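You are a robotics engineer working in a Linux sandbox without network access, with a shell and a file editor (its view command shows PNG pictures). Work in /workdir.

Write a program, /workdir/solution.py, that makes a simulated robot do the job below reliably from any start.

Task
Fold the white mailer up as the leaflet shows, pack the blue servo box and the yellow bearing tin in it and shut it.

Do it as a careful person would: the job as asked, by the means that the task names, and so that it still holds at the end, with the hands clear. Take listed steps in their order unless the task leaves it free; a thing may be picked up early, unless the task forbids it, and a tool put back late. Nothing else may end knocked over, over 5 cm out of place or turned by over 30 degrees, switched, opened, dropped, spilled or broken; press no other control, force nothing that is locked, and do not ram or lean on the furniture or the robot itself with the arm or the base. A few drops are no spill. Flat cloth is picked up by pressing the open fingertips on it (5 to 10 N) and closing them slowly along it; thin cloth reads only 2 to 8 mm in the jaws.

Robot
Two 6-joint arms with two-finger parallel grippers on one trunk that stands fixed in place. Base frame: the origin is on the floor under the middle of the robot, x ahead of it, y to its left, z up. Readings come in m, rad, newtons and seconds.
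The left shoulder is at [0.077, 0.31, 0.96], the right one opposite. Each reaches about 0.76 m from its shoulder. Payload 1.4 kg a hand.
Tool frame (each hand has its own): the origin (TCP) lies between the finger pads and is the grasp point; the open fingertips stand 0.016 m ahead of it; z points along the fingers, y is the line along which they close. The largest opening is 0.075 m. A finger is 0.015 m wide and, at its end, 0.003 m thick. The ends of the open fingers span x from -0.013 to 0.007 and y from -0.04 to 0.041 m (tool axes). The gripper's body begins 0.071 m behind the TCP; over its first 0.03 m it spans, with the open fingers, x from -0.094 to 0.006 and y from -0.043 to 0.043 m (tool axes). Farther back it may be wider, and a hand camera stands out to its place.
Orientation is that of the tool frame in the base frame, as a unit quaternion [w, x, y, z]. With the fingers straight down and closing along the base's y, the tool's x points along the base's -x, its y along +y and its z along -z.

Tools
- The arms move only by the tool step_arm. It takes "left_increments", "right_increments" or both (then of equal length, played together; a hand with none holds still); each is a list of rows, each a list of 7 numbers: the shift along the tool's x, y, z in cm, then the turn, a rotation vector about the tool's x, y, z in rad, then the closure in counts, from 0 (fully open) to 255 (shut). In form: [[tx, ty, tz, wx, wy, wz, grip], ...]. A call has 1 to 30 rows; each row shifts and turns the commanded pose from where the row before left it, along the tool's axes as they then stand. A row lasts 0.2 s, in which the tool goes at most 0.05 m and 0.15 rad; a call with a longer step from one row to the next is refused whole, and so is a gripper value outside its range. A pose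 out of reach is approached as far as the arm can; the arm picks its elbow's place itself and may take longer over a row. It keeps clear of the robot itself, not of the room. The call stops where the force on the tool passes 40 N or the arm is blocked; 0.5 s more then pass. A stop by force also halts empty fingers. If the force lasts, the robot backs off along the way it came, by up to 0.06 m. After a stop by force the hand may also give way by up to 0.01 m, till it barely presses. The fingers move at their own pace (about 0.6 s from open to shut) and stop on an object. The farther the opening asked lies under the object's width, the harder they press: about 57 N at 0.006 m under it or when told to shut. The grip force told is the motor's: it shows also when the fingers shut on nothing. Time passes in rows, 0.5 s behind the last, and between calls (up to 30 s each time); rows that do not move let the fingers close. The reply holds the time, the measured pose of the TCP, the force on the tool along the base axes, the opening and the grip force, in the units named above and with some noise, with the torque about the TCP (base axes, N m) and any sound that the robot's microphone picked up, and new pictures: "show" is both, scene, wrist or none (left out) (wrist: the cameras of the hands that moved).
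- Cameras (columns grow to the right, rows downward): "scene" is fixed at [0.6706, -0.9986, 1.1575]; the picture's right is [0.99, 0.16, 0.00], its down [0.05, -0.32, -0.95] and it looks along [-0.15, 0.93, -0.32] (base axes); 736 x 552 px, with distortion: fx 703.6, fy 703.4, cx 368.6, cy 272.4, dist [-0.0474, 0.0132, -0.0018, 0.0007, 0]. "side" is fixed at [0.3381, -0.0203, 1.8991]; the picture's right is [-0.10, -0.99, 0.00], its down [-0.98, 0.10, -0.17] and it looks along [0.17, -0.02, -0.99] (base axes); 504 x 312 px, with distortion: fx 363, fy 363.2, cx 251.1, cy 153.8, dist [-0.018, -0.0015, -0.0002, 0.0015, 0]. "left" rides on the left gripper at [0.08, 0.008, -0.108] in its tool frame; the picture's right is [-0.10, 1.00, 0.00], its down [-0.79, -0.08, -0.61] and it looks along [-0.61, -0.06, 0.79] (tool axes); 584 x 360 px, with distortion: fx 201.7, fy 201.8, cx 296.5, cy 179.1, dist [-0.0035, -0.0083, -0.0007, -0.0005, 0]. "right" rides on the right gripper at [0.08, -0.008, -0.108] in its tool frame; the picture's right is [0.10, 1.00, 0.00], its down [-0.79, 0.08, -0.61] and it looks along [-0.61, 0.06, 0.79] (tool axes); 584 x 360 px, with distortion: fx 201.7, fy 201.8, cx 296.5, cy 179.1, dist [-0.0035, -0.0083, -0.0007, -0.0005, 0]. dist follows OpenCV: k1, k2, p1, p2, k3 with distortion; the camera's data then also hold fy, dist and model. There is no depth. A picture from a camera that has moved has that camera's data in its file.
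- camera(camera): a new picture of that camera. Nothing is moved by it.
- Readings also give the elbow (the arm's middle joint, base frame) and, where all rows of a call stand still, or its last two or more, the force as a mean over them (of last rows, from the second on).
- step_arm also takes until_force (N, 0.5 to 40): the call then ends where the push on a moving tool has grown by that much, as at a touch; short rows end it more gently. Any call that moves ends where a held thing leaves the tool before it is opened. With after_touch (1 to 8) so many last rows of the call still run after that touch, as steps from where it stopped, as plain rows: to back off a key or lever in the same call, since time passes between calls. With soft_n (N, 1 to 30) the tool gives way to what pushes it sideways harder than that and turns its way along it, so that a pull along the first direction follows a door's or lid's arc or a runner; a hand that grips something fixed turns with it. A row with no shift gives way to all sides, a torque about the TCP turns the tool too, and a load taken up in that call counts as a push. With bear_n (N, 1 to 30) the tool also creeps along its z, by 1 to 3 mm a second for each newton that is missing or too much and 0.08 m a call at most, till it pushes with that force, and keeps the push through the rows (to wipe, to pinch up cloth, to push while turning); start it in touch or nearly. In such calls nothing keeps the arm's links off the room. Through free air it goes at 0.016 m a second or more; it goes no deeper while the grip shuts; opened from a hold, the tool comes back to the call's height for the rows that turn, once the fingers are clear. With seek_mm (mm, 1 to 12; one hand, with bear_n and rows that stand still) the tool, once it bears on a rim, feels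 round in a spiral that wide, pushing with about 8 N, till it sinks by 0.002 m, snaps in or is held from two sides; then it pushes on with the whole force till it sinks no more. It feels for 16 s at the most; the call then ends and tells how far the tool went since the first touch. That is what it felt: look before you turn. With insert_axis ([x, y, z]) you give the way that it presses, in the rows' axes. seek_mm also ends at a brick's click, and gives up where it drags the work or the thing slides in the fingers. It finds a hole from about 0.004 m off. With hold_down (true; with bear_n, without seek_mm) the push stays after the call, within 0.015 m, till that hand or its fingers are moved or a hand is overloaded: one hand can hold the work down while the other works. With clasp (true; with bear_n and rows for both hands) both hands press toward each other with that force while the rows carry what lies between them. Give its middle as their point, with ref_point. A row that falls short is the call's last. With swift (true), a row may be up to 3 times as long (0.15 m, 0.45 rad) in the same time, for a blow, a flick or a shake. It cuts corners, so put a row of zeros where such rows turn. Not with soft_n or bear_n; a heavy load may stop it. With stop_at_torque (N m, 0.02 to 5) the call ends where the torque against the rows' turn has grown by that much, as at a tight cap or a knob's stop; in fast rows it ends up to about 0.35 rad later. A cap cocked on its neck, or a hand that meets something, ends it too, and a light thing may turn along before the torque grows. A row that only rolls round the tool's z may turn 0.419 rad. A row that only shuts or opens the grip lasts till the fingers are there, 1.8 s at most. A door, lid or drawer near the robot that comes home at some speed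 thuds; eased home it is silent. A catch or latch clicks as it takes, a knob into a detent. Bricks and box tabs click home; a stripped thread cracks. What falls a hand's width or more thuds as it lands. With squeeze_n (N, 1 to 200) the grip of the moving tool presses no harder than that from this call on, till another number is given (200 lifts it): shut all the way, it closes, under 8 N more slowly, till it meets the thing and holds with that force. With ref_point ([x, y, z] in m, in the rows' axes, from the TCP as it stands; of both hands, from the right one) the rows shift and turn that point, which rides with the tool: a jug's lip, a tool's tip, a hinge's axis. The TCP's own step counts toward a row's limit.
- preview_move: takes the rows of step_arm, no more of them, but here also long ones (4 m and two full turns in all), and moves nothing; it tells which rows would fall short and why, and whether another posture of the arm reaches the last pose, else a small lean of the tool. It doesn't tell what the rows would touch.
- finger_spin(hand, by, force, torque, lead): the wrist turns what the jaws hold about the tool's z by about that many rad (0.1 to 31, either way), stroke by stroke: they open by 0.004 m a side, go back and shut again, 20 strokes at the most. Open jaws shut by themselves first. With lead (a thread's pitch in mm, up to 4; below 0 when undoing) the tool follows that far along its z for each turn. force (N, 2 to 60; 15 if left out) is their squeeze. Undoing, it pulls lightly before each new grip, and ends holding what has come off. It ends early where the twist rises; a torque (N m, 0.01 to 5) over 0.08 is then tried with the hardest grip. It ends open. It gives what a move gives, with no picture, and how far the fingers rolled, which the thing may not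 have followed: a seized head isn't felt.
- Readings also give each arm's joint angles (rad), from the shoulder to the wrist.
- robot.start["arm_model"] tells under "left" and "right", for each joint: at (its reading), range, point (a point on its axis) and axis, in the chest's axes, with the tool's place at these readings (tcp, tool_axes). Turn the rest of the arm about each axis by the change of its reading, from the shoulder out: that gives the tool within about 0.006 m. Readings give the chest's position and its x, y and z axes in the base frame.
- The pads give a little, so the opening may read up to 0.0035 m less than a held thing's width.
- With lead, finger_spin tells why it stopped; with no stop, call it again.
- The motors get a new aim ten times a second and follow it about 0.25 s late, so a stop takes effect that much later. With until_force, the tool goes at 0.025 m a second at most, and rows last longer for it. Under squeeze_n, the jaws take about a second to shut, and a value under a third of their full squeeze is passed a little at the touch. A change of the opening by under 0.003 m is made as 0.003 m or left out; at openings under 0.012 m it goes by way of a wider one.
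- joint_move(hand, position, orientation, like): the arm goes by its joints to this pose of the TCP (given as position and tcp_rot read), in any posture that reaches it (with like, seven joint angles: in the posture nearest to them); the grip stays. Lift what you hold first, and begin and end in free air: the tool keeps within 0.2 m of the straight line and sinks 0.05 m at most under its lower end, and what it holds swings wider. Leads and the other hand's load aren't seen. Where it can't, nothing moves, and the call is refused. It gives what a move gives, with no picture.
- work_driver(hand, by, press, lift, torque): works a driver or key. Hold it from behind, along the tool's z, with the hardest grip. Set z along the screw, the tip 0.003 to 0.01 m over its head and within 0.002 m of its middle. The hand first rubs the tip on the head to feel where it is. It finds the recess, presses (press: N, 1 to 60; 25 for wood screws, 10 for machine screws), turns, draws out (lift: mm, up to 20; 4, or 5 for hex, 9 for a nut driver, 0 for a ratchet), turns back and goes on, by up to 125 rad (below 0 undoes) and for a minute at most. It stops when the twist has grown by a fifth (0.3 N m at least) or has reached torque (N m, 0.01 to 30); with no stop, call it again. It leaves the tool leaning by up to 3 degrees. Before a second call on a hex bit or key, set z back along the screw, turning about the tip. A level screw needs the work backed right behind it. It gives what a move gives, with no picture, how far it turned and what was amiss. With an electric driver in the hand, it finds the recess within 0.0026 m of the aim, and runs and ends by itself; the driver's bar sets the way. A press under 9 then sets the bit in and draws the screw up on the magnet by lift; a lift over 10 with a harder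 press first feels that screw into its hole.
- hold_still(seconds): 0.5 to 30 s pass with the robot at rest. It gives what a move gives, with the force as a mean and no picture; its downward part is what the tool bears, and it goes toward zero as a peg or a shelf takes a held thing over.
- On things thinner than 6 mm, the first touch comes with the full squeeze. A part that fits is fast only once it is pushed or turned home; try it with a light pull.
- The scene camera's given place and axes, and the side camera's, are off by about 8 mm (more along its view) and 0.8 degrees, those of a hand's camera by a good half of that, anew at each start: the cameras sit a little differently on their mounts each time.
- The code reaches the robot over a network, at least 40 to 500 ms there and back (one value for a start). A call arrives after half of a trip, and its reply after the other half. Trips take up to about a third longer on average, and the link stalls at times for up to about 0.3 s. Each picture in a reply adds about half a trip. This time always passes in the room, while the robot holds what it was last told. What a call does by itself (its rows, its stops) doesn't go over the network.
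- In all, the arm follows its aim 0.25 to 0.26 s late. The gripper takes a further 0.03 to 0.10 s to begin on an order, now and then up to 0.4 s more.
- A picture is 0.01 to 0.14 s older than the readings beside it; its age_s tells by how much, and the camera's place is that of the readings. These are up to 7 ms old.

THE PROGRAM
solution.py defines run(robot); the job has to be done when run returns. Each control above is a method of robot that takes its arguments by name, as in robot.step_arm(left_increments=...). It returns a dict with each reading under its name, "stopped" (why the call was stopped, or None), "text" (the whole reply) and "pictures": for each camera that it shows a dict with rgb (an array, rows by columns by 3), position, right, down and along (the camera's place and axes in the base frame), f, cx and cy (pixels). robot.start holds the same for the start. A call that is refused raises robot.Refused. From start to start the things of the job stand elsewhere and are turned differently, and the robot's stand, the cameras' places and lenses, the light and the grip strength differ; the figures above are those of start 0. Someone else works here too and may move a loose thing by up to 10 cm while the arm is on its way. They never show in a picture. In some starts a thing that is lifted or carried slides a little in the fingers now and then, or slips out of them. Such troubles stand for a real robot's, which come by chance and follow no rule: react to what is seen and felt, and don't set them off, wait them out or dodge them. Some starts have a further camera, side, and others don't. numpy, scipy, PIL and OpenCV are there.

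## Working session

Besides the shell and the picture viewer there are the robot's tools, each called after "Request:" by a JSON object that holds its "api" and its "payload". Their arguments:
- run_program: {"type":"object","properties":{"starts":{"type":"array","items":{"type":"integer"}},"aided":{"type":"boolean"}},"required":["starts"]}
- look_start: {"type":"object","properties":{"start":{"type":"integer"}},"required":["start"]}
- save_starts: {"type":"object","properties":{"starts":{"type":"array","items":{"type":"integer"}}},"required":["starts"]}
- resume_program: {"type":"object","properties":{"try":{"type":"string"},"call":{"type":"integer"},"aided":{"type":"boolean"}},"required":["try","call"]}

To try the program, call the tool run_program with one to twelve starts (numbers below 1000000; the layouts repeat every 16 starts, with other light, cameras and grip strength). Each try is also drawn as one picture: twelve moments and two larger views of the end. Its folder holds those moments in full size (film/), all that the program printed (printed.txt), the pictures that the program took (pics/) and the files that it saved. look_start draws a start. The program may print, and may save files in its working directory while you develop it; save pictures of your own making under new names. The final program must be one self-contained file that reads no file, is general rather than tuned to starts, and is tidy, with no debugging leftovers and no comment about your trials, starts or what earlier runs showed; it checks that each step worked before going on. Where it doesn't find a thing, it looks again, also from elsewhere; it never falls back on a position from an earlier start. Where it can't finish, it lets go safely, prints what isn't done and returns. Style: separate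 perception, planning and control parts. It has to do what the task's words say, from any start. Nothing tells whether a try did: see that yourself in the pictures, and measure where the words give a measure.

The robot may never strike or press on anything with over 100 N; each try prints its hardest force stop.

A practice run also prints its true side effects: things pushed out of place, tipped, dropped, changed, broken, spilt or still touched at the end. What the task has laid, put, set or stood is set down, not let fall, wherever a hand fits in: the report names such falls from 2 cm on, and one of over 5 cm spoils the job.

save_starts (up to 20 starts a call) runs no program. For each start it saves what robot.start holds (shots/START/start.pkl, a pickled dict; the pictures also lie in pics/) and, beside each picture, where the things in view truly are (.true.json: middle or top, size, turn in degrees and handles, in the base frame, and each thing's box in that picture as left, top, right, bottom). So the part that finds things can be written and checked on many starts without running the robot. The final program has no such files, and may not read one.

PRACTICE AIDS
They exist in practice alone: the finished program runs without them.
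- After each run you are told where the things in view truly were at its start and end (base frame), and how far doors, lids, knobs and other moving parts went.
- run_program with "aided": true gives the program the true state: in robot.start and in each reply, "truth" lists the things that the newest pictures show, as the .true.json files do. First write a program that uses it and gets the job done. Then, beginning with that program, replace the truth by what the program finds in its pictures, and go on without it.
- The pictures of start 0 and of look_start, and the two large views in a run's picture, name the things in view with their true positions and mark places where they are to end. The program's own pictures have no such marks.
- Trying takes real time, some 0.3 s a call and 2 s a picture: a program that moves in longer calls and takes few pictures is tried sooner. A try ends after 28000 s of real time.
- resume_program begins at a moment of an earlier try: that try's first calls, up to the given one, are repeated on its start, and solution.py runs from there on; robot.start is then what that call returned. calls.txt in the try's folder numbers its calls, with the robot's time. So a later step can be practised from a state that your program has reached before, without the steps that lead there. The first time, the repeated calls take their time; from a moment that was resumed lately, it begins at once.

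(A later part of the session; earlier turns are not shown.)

```bash
cd /workdir; ls; ls runs | tail -5; wc -l src/* dev/*.py; cat dev/xlib.py
```

```text
__pycache__
dev
pics
runs
shots
solution.py
src
start0
057_start2
058_start2
059_start2
060_start2
061_start2
  106 src/10_geometry.py
  125 src/20_arm.py
   97 src/30_mailer.py
  198 src/40_perception.py
  156 src/50_planning.py
  138 src/60_control.py
   60 src/70_survey.py
   61 dev/bot.py
   20 dev/cam.py
    3 dev/core.py
   18 dev/d1.py
   10 dev/d2.py
   12 dev/d3.py
   20 dev/d4.py
   13 dev/d5.py
    7 dev/d6.py
    8 dev/d7.py
   27 dev/d8.py
   72 dev/design.py
   39 dev/flat.py
   13 dev/geo.py
   56 dev/harness.py
   17 dev/k0.py
   53 dev/kin.py
    8 dev/leaf.py
   14 dev/mont.py
   18 dev/summ.py
   12 dev/t1.py
   42 dev/t2.py
   32 dev/t3.py
   12 dev/t4.py
   15 dev/t5.py
   30 dev/t6.py
   23 dev/t7.py
   13 dev/t8.py
   15 dev/x.py
  214 dev/xlib.py
 1777 total
def begin(sp):
    hands,name,state=restore(sp)
    if hands is None:
        hands=Hands(sp);B=survey(hands)
        if sp.truth: hands.W=B@inverse(true_frame(sp));note('world shift',np.round((B-true_frame(sp))[:2,3]*1000,1),round(deg(yaw_of(hands.W)),1))
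        checkpoint(hands,'survey',B=B);return hands,'survey',dict(B=B)
    return hands,name,state
def at(B,p,R,tip=TIP): return B@pose(mm(*p)-R@tip,R)
def where(hands,h,B,tip=TIP): return np.round(apply(inverse(B)@hands.tool(h),tip)*1000,1)
def att(toward,t,roll=0): return rot_z(rad(toward))@rot_y(-rad(t))@DOWN@rot_z(rad(roll))
def tilted(toward,t): return att(toward,t)[:,2]
def truthB(hands): return hands.W@true_frame(hands.robot)
def now(sp,n): return sp.truth['white mailer '+n]['now']
def status(hands,B,tag,*hs):
    note(tag,*[f"{h[0]}{where(hands,h,B)} w{hands.width(h)*1000:.0f}/{hands.reply[h+'_gripper_force']:.0f} F{np.round(B[:3,:3].T@hands.reply[h+'_contact_force']).astype(int)}" for h in hs],angles(hands.robot))
def lowest(R,w=0):
    "how far the fingertips' lowest corner lies under their middle (mm)"
    return 6.3*abs(R[2,0])+(4+w*500)*abs(R[2,1])

def cage(hands,A,C,nooks,press=2.0,mu=0.8,step=0.012,squeeze=1.0):
    T=np.linspace(0,1,7);P={h:np.array([apply(blend(A,C,t),mm(*nooks[h],0)) for t in T]) for h in HANDS};ways={}
    for h in HANDS:
        s=SIDE[h];R=attitude([0,0,-1],[-.5,-s,0]);I=P[OTHER[h]]-P[h];I/=np.linalg.norm(I,axis=1)[:,None]
        D=np.gradient(P[h],axis=0);D/=np.linalg.norm(D,axis=1)[:,None];dn=np.array([0,0,-press])
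        out=A[:3,:3]@np.r_[np.sign(nooks[h]),0]*.009
        def W(p,f=(0,0,0),**k): return Way(pose(p-R@TIP,R),0,f,**k)
        ways[h]=[[W(P[h][0]+out+[0,0,.06]),W(P[h][0]+out+[0,0,.025]),W(P[h][0]+out,dn,step=.008,rest=1)],
                 [W(P[h][0],dn+I[0]*(squeeze+mu*press),step=.006,rest=1)],
                 [W(P[h][k],dn+I[k]*squeeze+D[k]*mu*press,step=step) for k in range(7)]+[W(P[h][6],dn+I[6]*squeeze,rest=1)],
                 [W(P[h][6]-.006*I[6]+[0,0,.002],step=.004),W(P[h][6]-.01*I[6]+[0,0,.05],step=.02)]]
    for k in range(4):
        hands.move({h:ways[h][k] for h in HANDS})
        if k<3: status(hands,(A,A,C)[k],'cage',*HANDS)
    note('wanted',np.round((inverse(hands.W)@C)[:2,3]*1000),round(deg(yaw_of(inverse(hands.W)@C))),'got',angles(hands.robot))
def W(B,p,R,opening=0,push=(0,0,0),**k): return Way(tip_at(apply(B,mm(*p)),B[:3,:3]@R),opening,B[:3,:3]@np.array(push,float),**k)
def polar(name,along,r,th,off,ang={}): return round_crease(crease_frame(name,{k:rad(v) for k,v in ang.items()}),along,r,th,off)*1000
def flat(x): return [x] if isinstance(x,Way) else [w for y in x for w in flat(y)]
def lift(hands,h,n,al,wd,wait=4,**k):
    sp=hands.robot;only=' '.join(SHORT(k) for k in CREASES if k.startswith(n) or 'top' in n and k==h+' inner wall')
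    for attempt in range(4):
        C=truthB(hands)@crease_frame(n)
        for t,flip in((t,f) for t in sorted(range(-45,46,5),key=abs) for f in((0,1) if h=='left' else (1,0))):
            on,bite,off=w=pinch_way(C,al,wd,t,flip,**k)
            if ease(hands.arms[h],flat(w))>=1: break
        ok=hands.move({h:on}) and hands.move({h:bite},squeeze_n=9)
        held=ok and hands.width(h)>wd-.014 and hands.reply[h+'_gripper_force']>3
        note(n,t,flip,held,where(hands,h,C),round(hands.width(h)*1000,1),hands.reply[h+'_gripper_force'],angles(sp,only))
        if held: sp.hold_still(seconds=wait)
        hands.move({h:off if ok else on[0]});note('  ',angles(sp,only))
        if held: break
def ang(sp): return {k:sp.truth['white mailer '+k]['now'] for k in CREASES if 'white mailer '+k in sp.truth}
def sweep(B,n,A,al,th,r,off,att,f=0,rad_f=0,**k):
    C=crease_frame(n,{k:rad(v) for k,v in A.items()})
    return W(B,round_crease(C,al,r,th,off)*1000,leaning(*att),0,C[:3,:3]@rot_x(rad(th))@[0,-rad_f,f],**{'step':.012,**k})
def seen(hands,h,B,n,A,tag,only):
    p=where(hands,h,B@crease_frame(n,{k:rad(v) for k,v in A.items()}));note(tag,'al%.0f r%.0f th%.0f'%(p[0],np.hypot(p[1],p[2]-1.5),deg(np.arctan2(p[2]-1.5,p[1]))%360),angles(hands.robot,only))
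def up(w,d=.05,v=UP,**k): return Way(pose(d*np.asarray(v))@w.tool,w.opening,**k)
def roll_way(B,h,y=-15,tilt=22):
    s=SIDE[h];C=B@crease_frame(h+' outer wall');out=[]
    def at(I,lean,gap,f=(0,0),t=tilt,**k):
        R=rot_x(rad(-lean))@rot_y(rad(t*s))@rot_z(np.pi*(s>0))@DOWN
        mid=mm(-s*y,*I)+rot_x(rad(-lean))@mm(0,gap/2,0)
        return Way(C@tip_at(mid,R),gap/1000,C[:3,:3]@np.r_[0,f],**{'step':.012,**k})
    def P(r,a): return np.array([r*np.cos(rad(a)),r*np.sin(rad(a))])
    enter=[at((145,70),50,0,t=0,step=.03),at((142,28),50,0,t=0,step=.03),at((138,9),50,0,t=0,step=.008)]
    rise=[at((105,9),50,0,(-.5,0),t=0,step=.008)]+[at(P(103,a)+[0,1.5],55,g,P(.8,a+90),t=t,step=.015) for a,g,t in((20,0,5),(40,0,10),(60,20,15),(80,45,20),(97,60,22))]
    over=[]
    for psi,oz in((130,38),(155,36),(180,35),(205,32),(230,27),(250,23)):
        I=np.array([-3.5,61])+P(41,psi)+P(3,psi-90);d=np.array([2.5,oz])-I
        over.append(at(I,min(55,deg(np.arctan2(-d[1],d[0]))),np.hypot(*d),P(1.2,psi+90)*[0,1] if psi>150 else P(1,psi+90),step=.008))
    home=at((-3.5,22),0,0,(0,-1),rest=5)
    return enter,rise,over,home,[at((-3.5-15,22),0,30,rest=3),at((-3.5-15,85),0,30,step=.02)]
def jaws(B,h,mid,lean,gap,f=(0,0),y=-15,t=22,**k):
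    s=SIDE[h];C=B@crease_frame(h+' outer wall');R=rot_x(rad(-lean))@rot_y(rad(t*s))@rot_z(np.pi*(s>0))@DOWN
    return Way(C@tip_at(mm(-s*y,*mid),R),gap/1000,C[:3,:3]@np.r_[0,f],**{'step':.008,**k})
def score_way(crease, along, width, tilt, flip, turn=48, press=18, opening=OPENING, drag=.006,inward=0):
    R=rot_y(rad(tilt))@rot_z(np.pi*flip)@DOWN
    low=.0063*abs(R[2,0])
    def at(edge,turn,height=0,push=(0,0),jaws=opening,about=0,**pace):
        # turned about the outer finger's tip (about=0) or the inner one's
        tool=tip_at(np.array([along,edge-opening/2,low+(BOARD if about else 0)]),R)
        pivot=np.array([0,edge-about*(opening+.004),BOARD if about else 0])
        return Way(crease@pose(pivot+UP*height)@pose(R=rot_x(rad(turn)))@pose(-pivot)@tool,jaws,crease[:3,:3]@np.r_[0,push],**pace)
    a,b=width+.010,width-drag
    on=[at(a,-8,.06),at(a,-8,.025),at(a,-8,0,(0,-1.5),step=.008,rest=1),at(b,-8,0,(-1.2,-1.2),step=.004,rest=1)]
    down=[at(b,-2.3,0,(-.5,-3),step=.004),at(b,-1.5,0,(0,-press),about=1,rest=1)]
    shut=width-.02
    bite=[at(b,-1.5,0,(0,-press),shut,1,rest=3)]+[at(b,t,0,(-inward,-press),shut,1,step=.012) for t in(3,7,12,18,26,36,turn)]
    off=[at(b,turn,0,(0,-3),OPENING,1,step=.02,rest=2),at(b,turn,.03,(0,0),OPENING,1,step=.02),at(b,turn/2,.07,(0,0),OPENING,1)]
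    return on,down,bite,off
def score(hands,h,n,al,wd,wait=4,squeeze=6,**k):
    sp=hands.robot;only=' '.join(SHORT(k) for k in CREASES if k.startswith(n) or 'top' in n and k==h+' inner wall')
    def st(t): 
        C=truthB(hands)@crease_frame(n);w=hands.width(h);s=np.sign((C[:3,:3].T@hands.tool(h)[:3,1])[1])
        note(' ',t,'A',where(hands,h,C,TIP-[0,s*w/2,0])[1:],'B',where(hands,h,C,TIP+[0,s*w/2,0])[1:],round(w*1000,1),hands.reply[h+'_gripper_force'],np.round(C[:3,:3].T@hands.reply[h+'_contact_force'])[1:],angles(sp,only))
    C=truthB(hands)@crease_frame(n)
    for t,flip in((t,f) for t in sorted(range(-45,46,5),key=abs) for f in((0,1) if h=='left' else (1,0))):
        on,down,bite,off=w=score_way(C,al,wd,t,flip,**k)
        if ease(hands.arms[h],flat(w))>=1: break
    note(n,t,flip)
    hands.move({h:on[:3]},squeeze_n=squeeze);st('land');hands.move({h:on[3:]});st('drag');hands.move({h:down});st('down')
    hands.move({h:bite[0]});st('bite');[(hands.move({h:b}),st('turn')) for b in bite[1:]]
    sp.hold_still(seconds=wait)
    hands.move({h:off});note('  ',angles(sp,only))
def fing(B,h,I,lean,gap,f=(0,0),y=-15,t=22,**k):
    "by the inner finger's tip"
    return jaws(B,h,np.array(I)+gap/2*np.array([np.cos(rad(lean)),-np.sin(rad(lean))]),lean,gap,f,y,t,**k)
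def P2(r,a): return np.array([r*np.cos(rad(a)),r*np.sin(rad(a))])
def inner_tip(hands,h,C):
    w=hands.width(h);s=np.sign((C[:3,:3].T@hands.tool(h)[:3,1])[1]);return where(hands,h,C,TIP-[0,s*w/2,0])[1:],where(hands,h,C,TIP+[0,s*w/2,0])[1:]
def strad(B,h,o,beta,s,gap,c=0,f=(0,0),**k):
    return jaws(B,h,P2(59,o)+[0,1.5]-P2(s,beta)+P2(c,beta-90),90-beta,gap,f,**k)
def chain(B,h,o,t,i,r=42,d=45,f=(0,0),off=(0,0),top=57,**k):
    O=P2(r,o)+[0,1.5]+P2(2+off[0],o-90);I=P2(59,o)+[0,1.5]+P2(6.9,o+t)+P2(d,o+t+i)+P2(2+off[1],o+t+i-90)
    v=O-I;lean=deg(np.arctan2(-v[1],v[0]))
    return fing(B,h,I,min(lean,top),min(np.hypot(*v),72),f,**k)
def mir(h,b,l,r): return (b,l,r) if h=='left' else (180-b,l,-r)
def holder(hands,h,B,spot,at,f):
    "designed for the right hand"
    s=SIDE[h];return hold_way(B,(s*spot[0],spot[1]),leaning(*mir(OTHER[h],*at)),f)
def back_wall(hands):
    sp=hands.robot;B=truthB(hands);L='left';n='back wall'
    on,off=hold_way(B,(70,-5),leaning(150,38,-90),14)
    def P(th,x,o,lean,f=1.2,fx=0,**k):
        return W(B,polar('back wall',x,124,th,o),leaning(10-10*min(th/60,1),lean,-85),0,f*rot_x(rad(th))@UP+[fx,0,0],**{'step':.012,**k})
    R=leaning(10,52,-85)
    def st(t): p=where(hands,'left',B);note(t,p,round(deg(np.arctan2(p[2]-1.5,p[1]-56.5))),angles(sp,'BW L LLW ROW LBE RBE'))
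    hands.move({L:[W(B,(-165,180,70),R),W(B,(-160,180,30),R),W(B,(-155,180,10),R,step=.008),W(B,(-155,180,10),R,rest=1)],'right':on})
    hands.move({L:[W(B,(-102,180,10),R,0,(1,0,0),step=.008),P(12,-98,0,56,fx=1),P(30,-96,0,65,fx=1),P(46,-96,0,68,fx=1)]});st('up')
    sp.hold_still(seconds=2)
    hands.move({L:[P(25,-100,0,65,0),P(7,-105,0,58,0),P(7,-65,0,58,0,fx=.5)]+[P(th,-60,o,l) for th,o,l in((20,6,68),(45,8,70),(70,8,65),(90,8,60),(108,8,60))]});st('108')
    sp.hold_still(seconds=2)
    hands.move({L:[P(th,-60,8,60,0,step=.025) for th in(90,70,50)]});st('back')
    B=truthB(hands);on2,off2=hold_way(B,(145,-20),leaning(172,33,90),15)
    hands.move({'right':off});hands.move({'right':on2})
    hands.move({L:[P(th,-60,8,60) for th in(70,90,110,125,138)]});st('138')
    S=lambda th,r,x,a,f,rf=0,**k:sweep(B,n,{},x,th,r,7,a,f,rf,**k)
    a=(-25,33,10)
    hands.move({L:[S(138,105,-55,(-5,54,-65),1.3,.8),S(138,90,-50,(-10,48,-45),1.5,1),S(138,70,-40,(-18,40,-17),2,1.3),S(138,47,-30,a,3,1.8)]});st('slid')
    hands.move({L:[S(146,47,-30,a,8),S(153,47,-30,a,14,rest=2)]});st('pressed')
    sp.hold_still(seconds=3);st('held')
    hands.move({L:[S(140,47,-30,a,3),S(135,70,-40,(-18,40,-17),1,-.5),S(132,105,-55,(-5,54,-65),.8,-.5)]+[P(th,-60,8,60,0,step=.025) for th in(125,105,85,70)]});st('back')
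    hands.move({'right':off2,L:W(B,(-190,120,120),leaning(0,55,-85),step=.025)})
def front_wall(hands):
    sp=hands.robot;B=truthB(hands);L='left';A={}
    on,off=hold_way(B,(35,20),leaning(165,35,-25),18)
    n='front wall';at=(28,42,20);path=[sweep(B,n,A,40,th,r,o,at,f) for th,r,o,f in((12,74,8,0),(23,55,14,.5),(38,52,13,1.5),(55,50,10,2),(75,49,7,2.3),(95,48,7,2.4),(115,48,7,2.4),(132,47,7,2.4),(146,47,7,8),(153,47,7,14))]
    hands.move({L:[W(B,(-170,-60,120),leaning(10,35,0)),up(path[0],.07),up(path[0],.02),path[0]],'right':on})
    hands.move({L:path[1:]});seen(hands,L,B,n,A,'fw','FW BW LFE');sp.hold_still(seconds=3);seen(hands,L,B,n,A,'held','FW BW LFE')
    hands.move({L:[sweep(B,n,A,40,138,48,7,at,2)]+[sweep(B,n,A,40,th,49,7,at,step=.025) for th in(110,80,70)]});seen(hands,L,B,n,A,'back','FW BW LFE')
    hands.move({L:up(hands.goal[L],.06)})
def ears(hands,h):
    sp=hands.robot;B=truthB(hands);A=ang(sp);s=-SIDE[h];H=h[0].upper();only=f'FW BW {H}FE {H}BE'
    n=h+' front ear';a0=A[n]-22
    path=[sweep(B,n,A,-92*s,th,40,8,mir(h,20-20*np.clip(th/100,0,1),40,0),f) for th,f in((a0,0),(a0+25,.5),(10,.8),(40,.8),(70,.8),(100,.8),(125,.8),(145,1.5))]
    hands.move({h:[up(path[0],.06),*path]});seen(hands,h,B,n,A,'ear',only);sp.hold_still(seconds=3)
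    hands.move({h:[sweep(B,n,A,-92*s,th,42,8,mir(h,0,40,0),step=.025) for th in(110,70)]})
    n=h+' back ear';a0=A[n]-22
    path=[sweep(B,n,A,92*s,th,42,8,mir(h,b,l,-88),f) for th,b,l,f in((a0,0,50,0),(a0+25,0,50,.5),(10,5,50,.8),(40,25,50,.8),(70,40,52,.8),(100,45,56,.8),(125,45,58,.8),(145,45,58,1.5))]
    out=-B[:3,0]*s
    hands.move({h:[W(B,(-170*s,0,90),leaning(*mir(h,0,45,-45))),up(up(path[0],.05,out),.03),up(path[0],.04,out),*path]});seen(hands,h,B,n,A,'ear',only);sp.hold_still(seconds=3)
    hands.move({h:[sweep(B,n,A,92*s,th,42,8,mir(h,40,52,-88),step=.025) for th in(110,70)]+[W(B,(-180*s,-20,100),leaning(*mir(h,20,45,-60)))]});note(angles(sp))
def repush(hands,h):
    sp=hands.robot;B=truthB(hands);A={};s=-SIDE[h]
    at=mir(h,28,42,20);p=[sweep(B,'front wall',A,60*s,th,50,7,at,f) for th,f in((60,0),(80,.6),(95,1))]
    hands.move({h:[W(B,(-130*s,-100,110),leaning(*at)),up(p[0],.05),*p]});note('fw',angles(sp,'FW BW'))
    hands.move({h:[p[1],p[0],up(p[0],.05),W(B,(-190*s,-20,120),leaning(*mir(h,10,50,-50)))]})
    p=[sweep(B,'back wall',A,-65*s,th,124,8,mir(h,0,60,-85),f,step=.02) for th,f in((65,0),(80,.3),(95,.5))];out=W(B,(-190*s,120,110),leaning(*mir(h,0,55,-85)))
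    hands.move({h:[out,*p]});note('bw',angles(sp,'FW BW'))
    hands.move({h:[p[1],p[0],out]});note(angles(sp))
def leave(hands,h,B):
    hands.move({h:[up(hands.goal[h],.012,step=.008),up(hands.goal[h],.09),W(B,(170*SIDE[h],-30,130),leaning(*mir(h,10,30,-30)))]})
def ear_hold(B,h,lean=38):
    s=SIDE[h];R=leaning(*mir(h,0,lean,180));E=lambda z,g,f,**k:W(B,(96*s,0,z),R,g/1000,(0,0,-f),**k)
    return [E(130,72,0),E(85,72,0),E(63,72,1,step=.008),E(62,72,6,rest=1),E(59,60,7,rest=1),E(55,48,8,rest=1),E(52,38,8,rest=2)]
def roll(hands,L,B,finish=True):
    sp=hands.robot;C=B@crease_frame(L+' outer wall');H=L[0].upper()
    def st(t): note(t,*inner_tip(hands,L,C),round(hands.width(L)*1000),hands.reply[L+'_gripper_force'],angles(sp,f'{H}OW {H}WT {H}IW FW BW {H}FE {H}BE'))
    hands.move({L:[fing(B,L,P2(84,52),55,25,P2(.4,140)),fing(B,L,P2(80,68),55,35,P2(.6,160)),fing(B,L,P2(79,82),55,40,(-.8,0))]},squeeze_n=10);st('risen')
    for I,lean,gap,f in(((-3,77),55,44,(-1.5,-.5)),((-9,75),55,42,(-2.5,-2)),((-14,70),50,38,(-2,-3.5)),((-19,64),45,34,(-1,-4))):
        hands.move({L:fing(B,L,I,lean,gap,f)});st(I)
    for s,r,d,f in(((89,80,45),36,22,(0,-2.5)),((89,88,55),33,30,(0,-1.5)),((89,90,70),26,38,(0,-1.2))):
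        hands.move({L:chain(B,L,*s,r,d,f)});st(s)
    hands.move({L:jaws(B,L,(-3.5,23),0,0,(0,-3),rest=3)},squeeze_n=10);st('sq10')
    hands.move({L:jaws(B,L,(-3.5,23),0,0,(0,-3),rest=3)},squeeze_n=30);st('sq30')
    if finish: hands.move({L:roll_way(B,L)[-1]});st('off');hands.look(L)
def E_(B,h,g,f=12,lean=38,**k): return W(B,(96*SIDE[h],0,np.interp(g,(18,38,48,60,72),(47,53,57,61,63))),leaning(*mir(h,0,lean,180)),g/1000,(0,0,-f),**k)
def roll(hands,L,B,finish=True,other=None):
    sp=hands.robot;C=B@crease_frame(L+' outer wall');H=L[0].upper()
    def st(t): note(t,*inner_tip(hands,L,C),round(hands.width(L)*1000),hands.reply[L+'_gripper_force'],angles(sp,f'{H}OW {H}WT {H}IW FW BW {H}FE {H}BE {H}LW'))
    def close(*G):
        if other: hands.move({other:[E_(B,other,g,rest=1) for g in G]});st(f'closed {G[-1]}')
    hands.move({L:[fing(B,L,P2(84,52),55,25,P2(.4,140)),fing(B,L,P2(80,68),55,35,P2(.6,160)),fing(B,L,P2(79,84),55,40,(-.8,0))]},squeeze_n=10);st('risen')
    close(60,48,36,28)
    for I,lean,gap,f in(((-3,77),55,44,(-1.5,-.5)),((-9,75),55,42,(-2.5,-2)),((-14,70),50,38,(-2,-3.5)),((-19,64),45,34,(-1,-4))):
        hands.move({L:fing(B,L,I,lean,gap,f)});st(I)
    close(16)
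    for s,r,d,f in(((89,80,45),36,22,(0,-2.5)),((89,88,55),33,30,(0,-1.5)),((89,90,70),26,38,(0,-1.2))):
        hands.move({L:chain(B,L,*s,r,d,f)});st(s)
    hands.move({L:jaws(B,L,(-3.5,23),0,0,(0,-3),rest=3)},squeeze_n=10);st('sq10')
    hands.move({L:jaws(B,L,(-3.5,23),0,0,(0,-3),rest=3)},squeeze_n=30);st('sq30')
    if finish: hands.move({L:roll_way(B,L)[-1]});st('off');hands.look(L)
def side_log(hands,L,B):
    sp=hands.robot;C=B@crease_frame(L+' outer wall');H=L[0].upper()
    def st(t): note(t,*inner_tip(hands,L,C),round(hands.width(L)*1000),hands.reply[L+'_gripper_force'],np.round(C[:3,:3].T@hands.reply[L+'_contact_force'])[1:],angles(sp,f'{H}OW {H}WT {H}IW FW BW {H}FE {H}BE {H}LW'))
    return st
def prefold(hands,L,B):
    sp=hands.robot;st=side_log(hands,L,B);o=now(sp,L+' outer wall')
    hands.move({L:[fing(B,L,P2(150,35),45,10,step=.02),strad(B,L,o,o+22,-78,40,step=.02),strad(B,L,o,o+22,7,40,step=.012)]},squeeze_n=25);st('in')
    hands.move({L:[strad(B,L,o,o+35,7,25),strad(B,L,o,o+40,5,0,rest=3)]});st('sq')
    for oo,b in((35,95),(28,105),(22,117)):
        hands.move({L:strad(B,L,oo,b,2,0,f=P2(2,oo-90))});st((oo,b))
    sp.hold_still(seconds=2)
    hands.move({L:[strad(B,L,25,100,0,35,rest=2),strad(B,L,25,90,-80,35,step=.02)]});st('off')
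```

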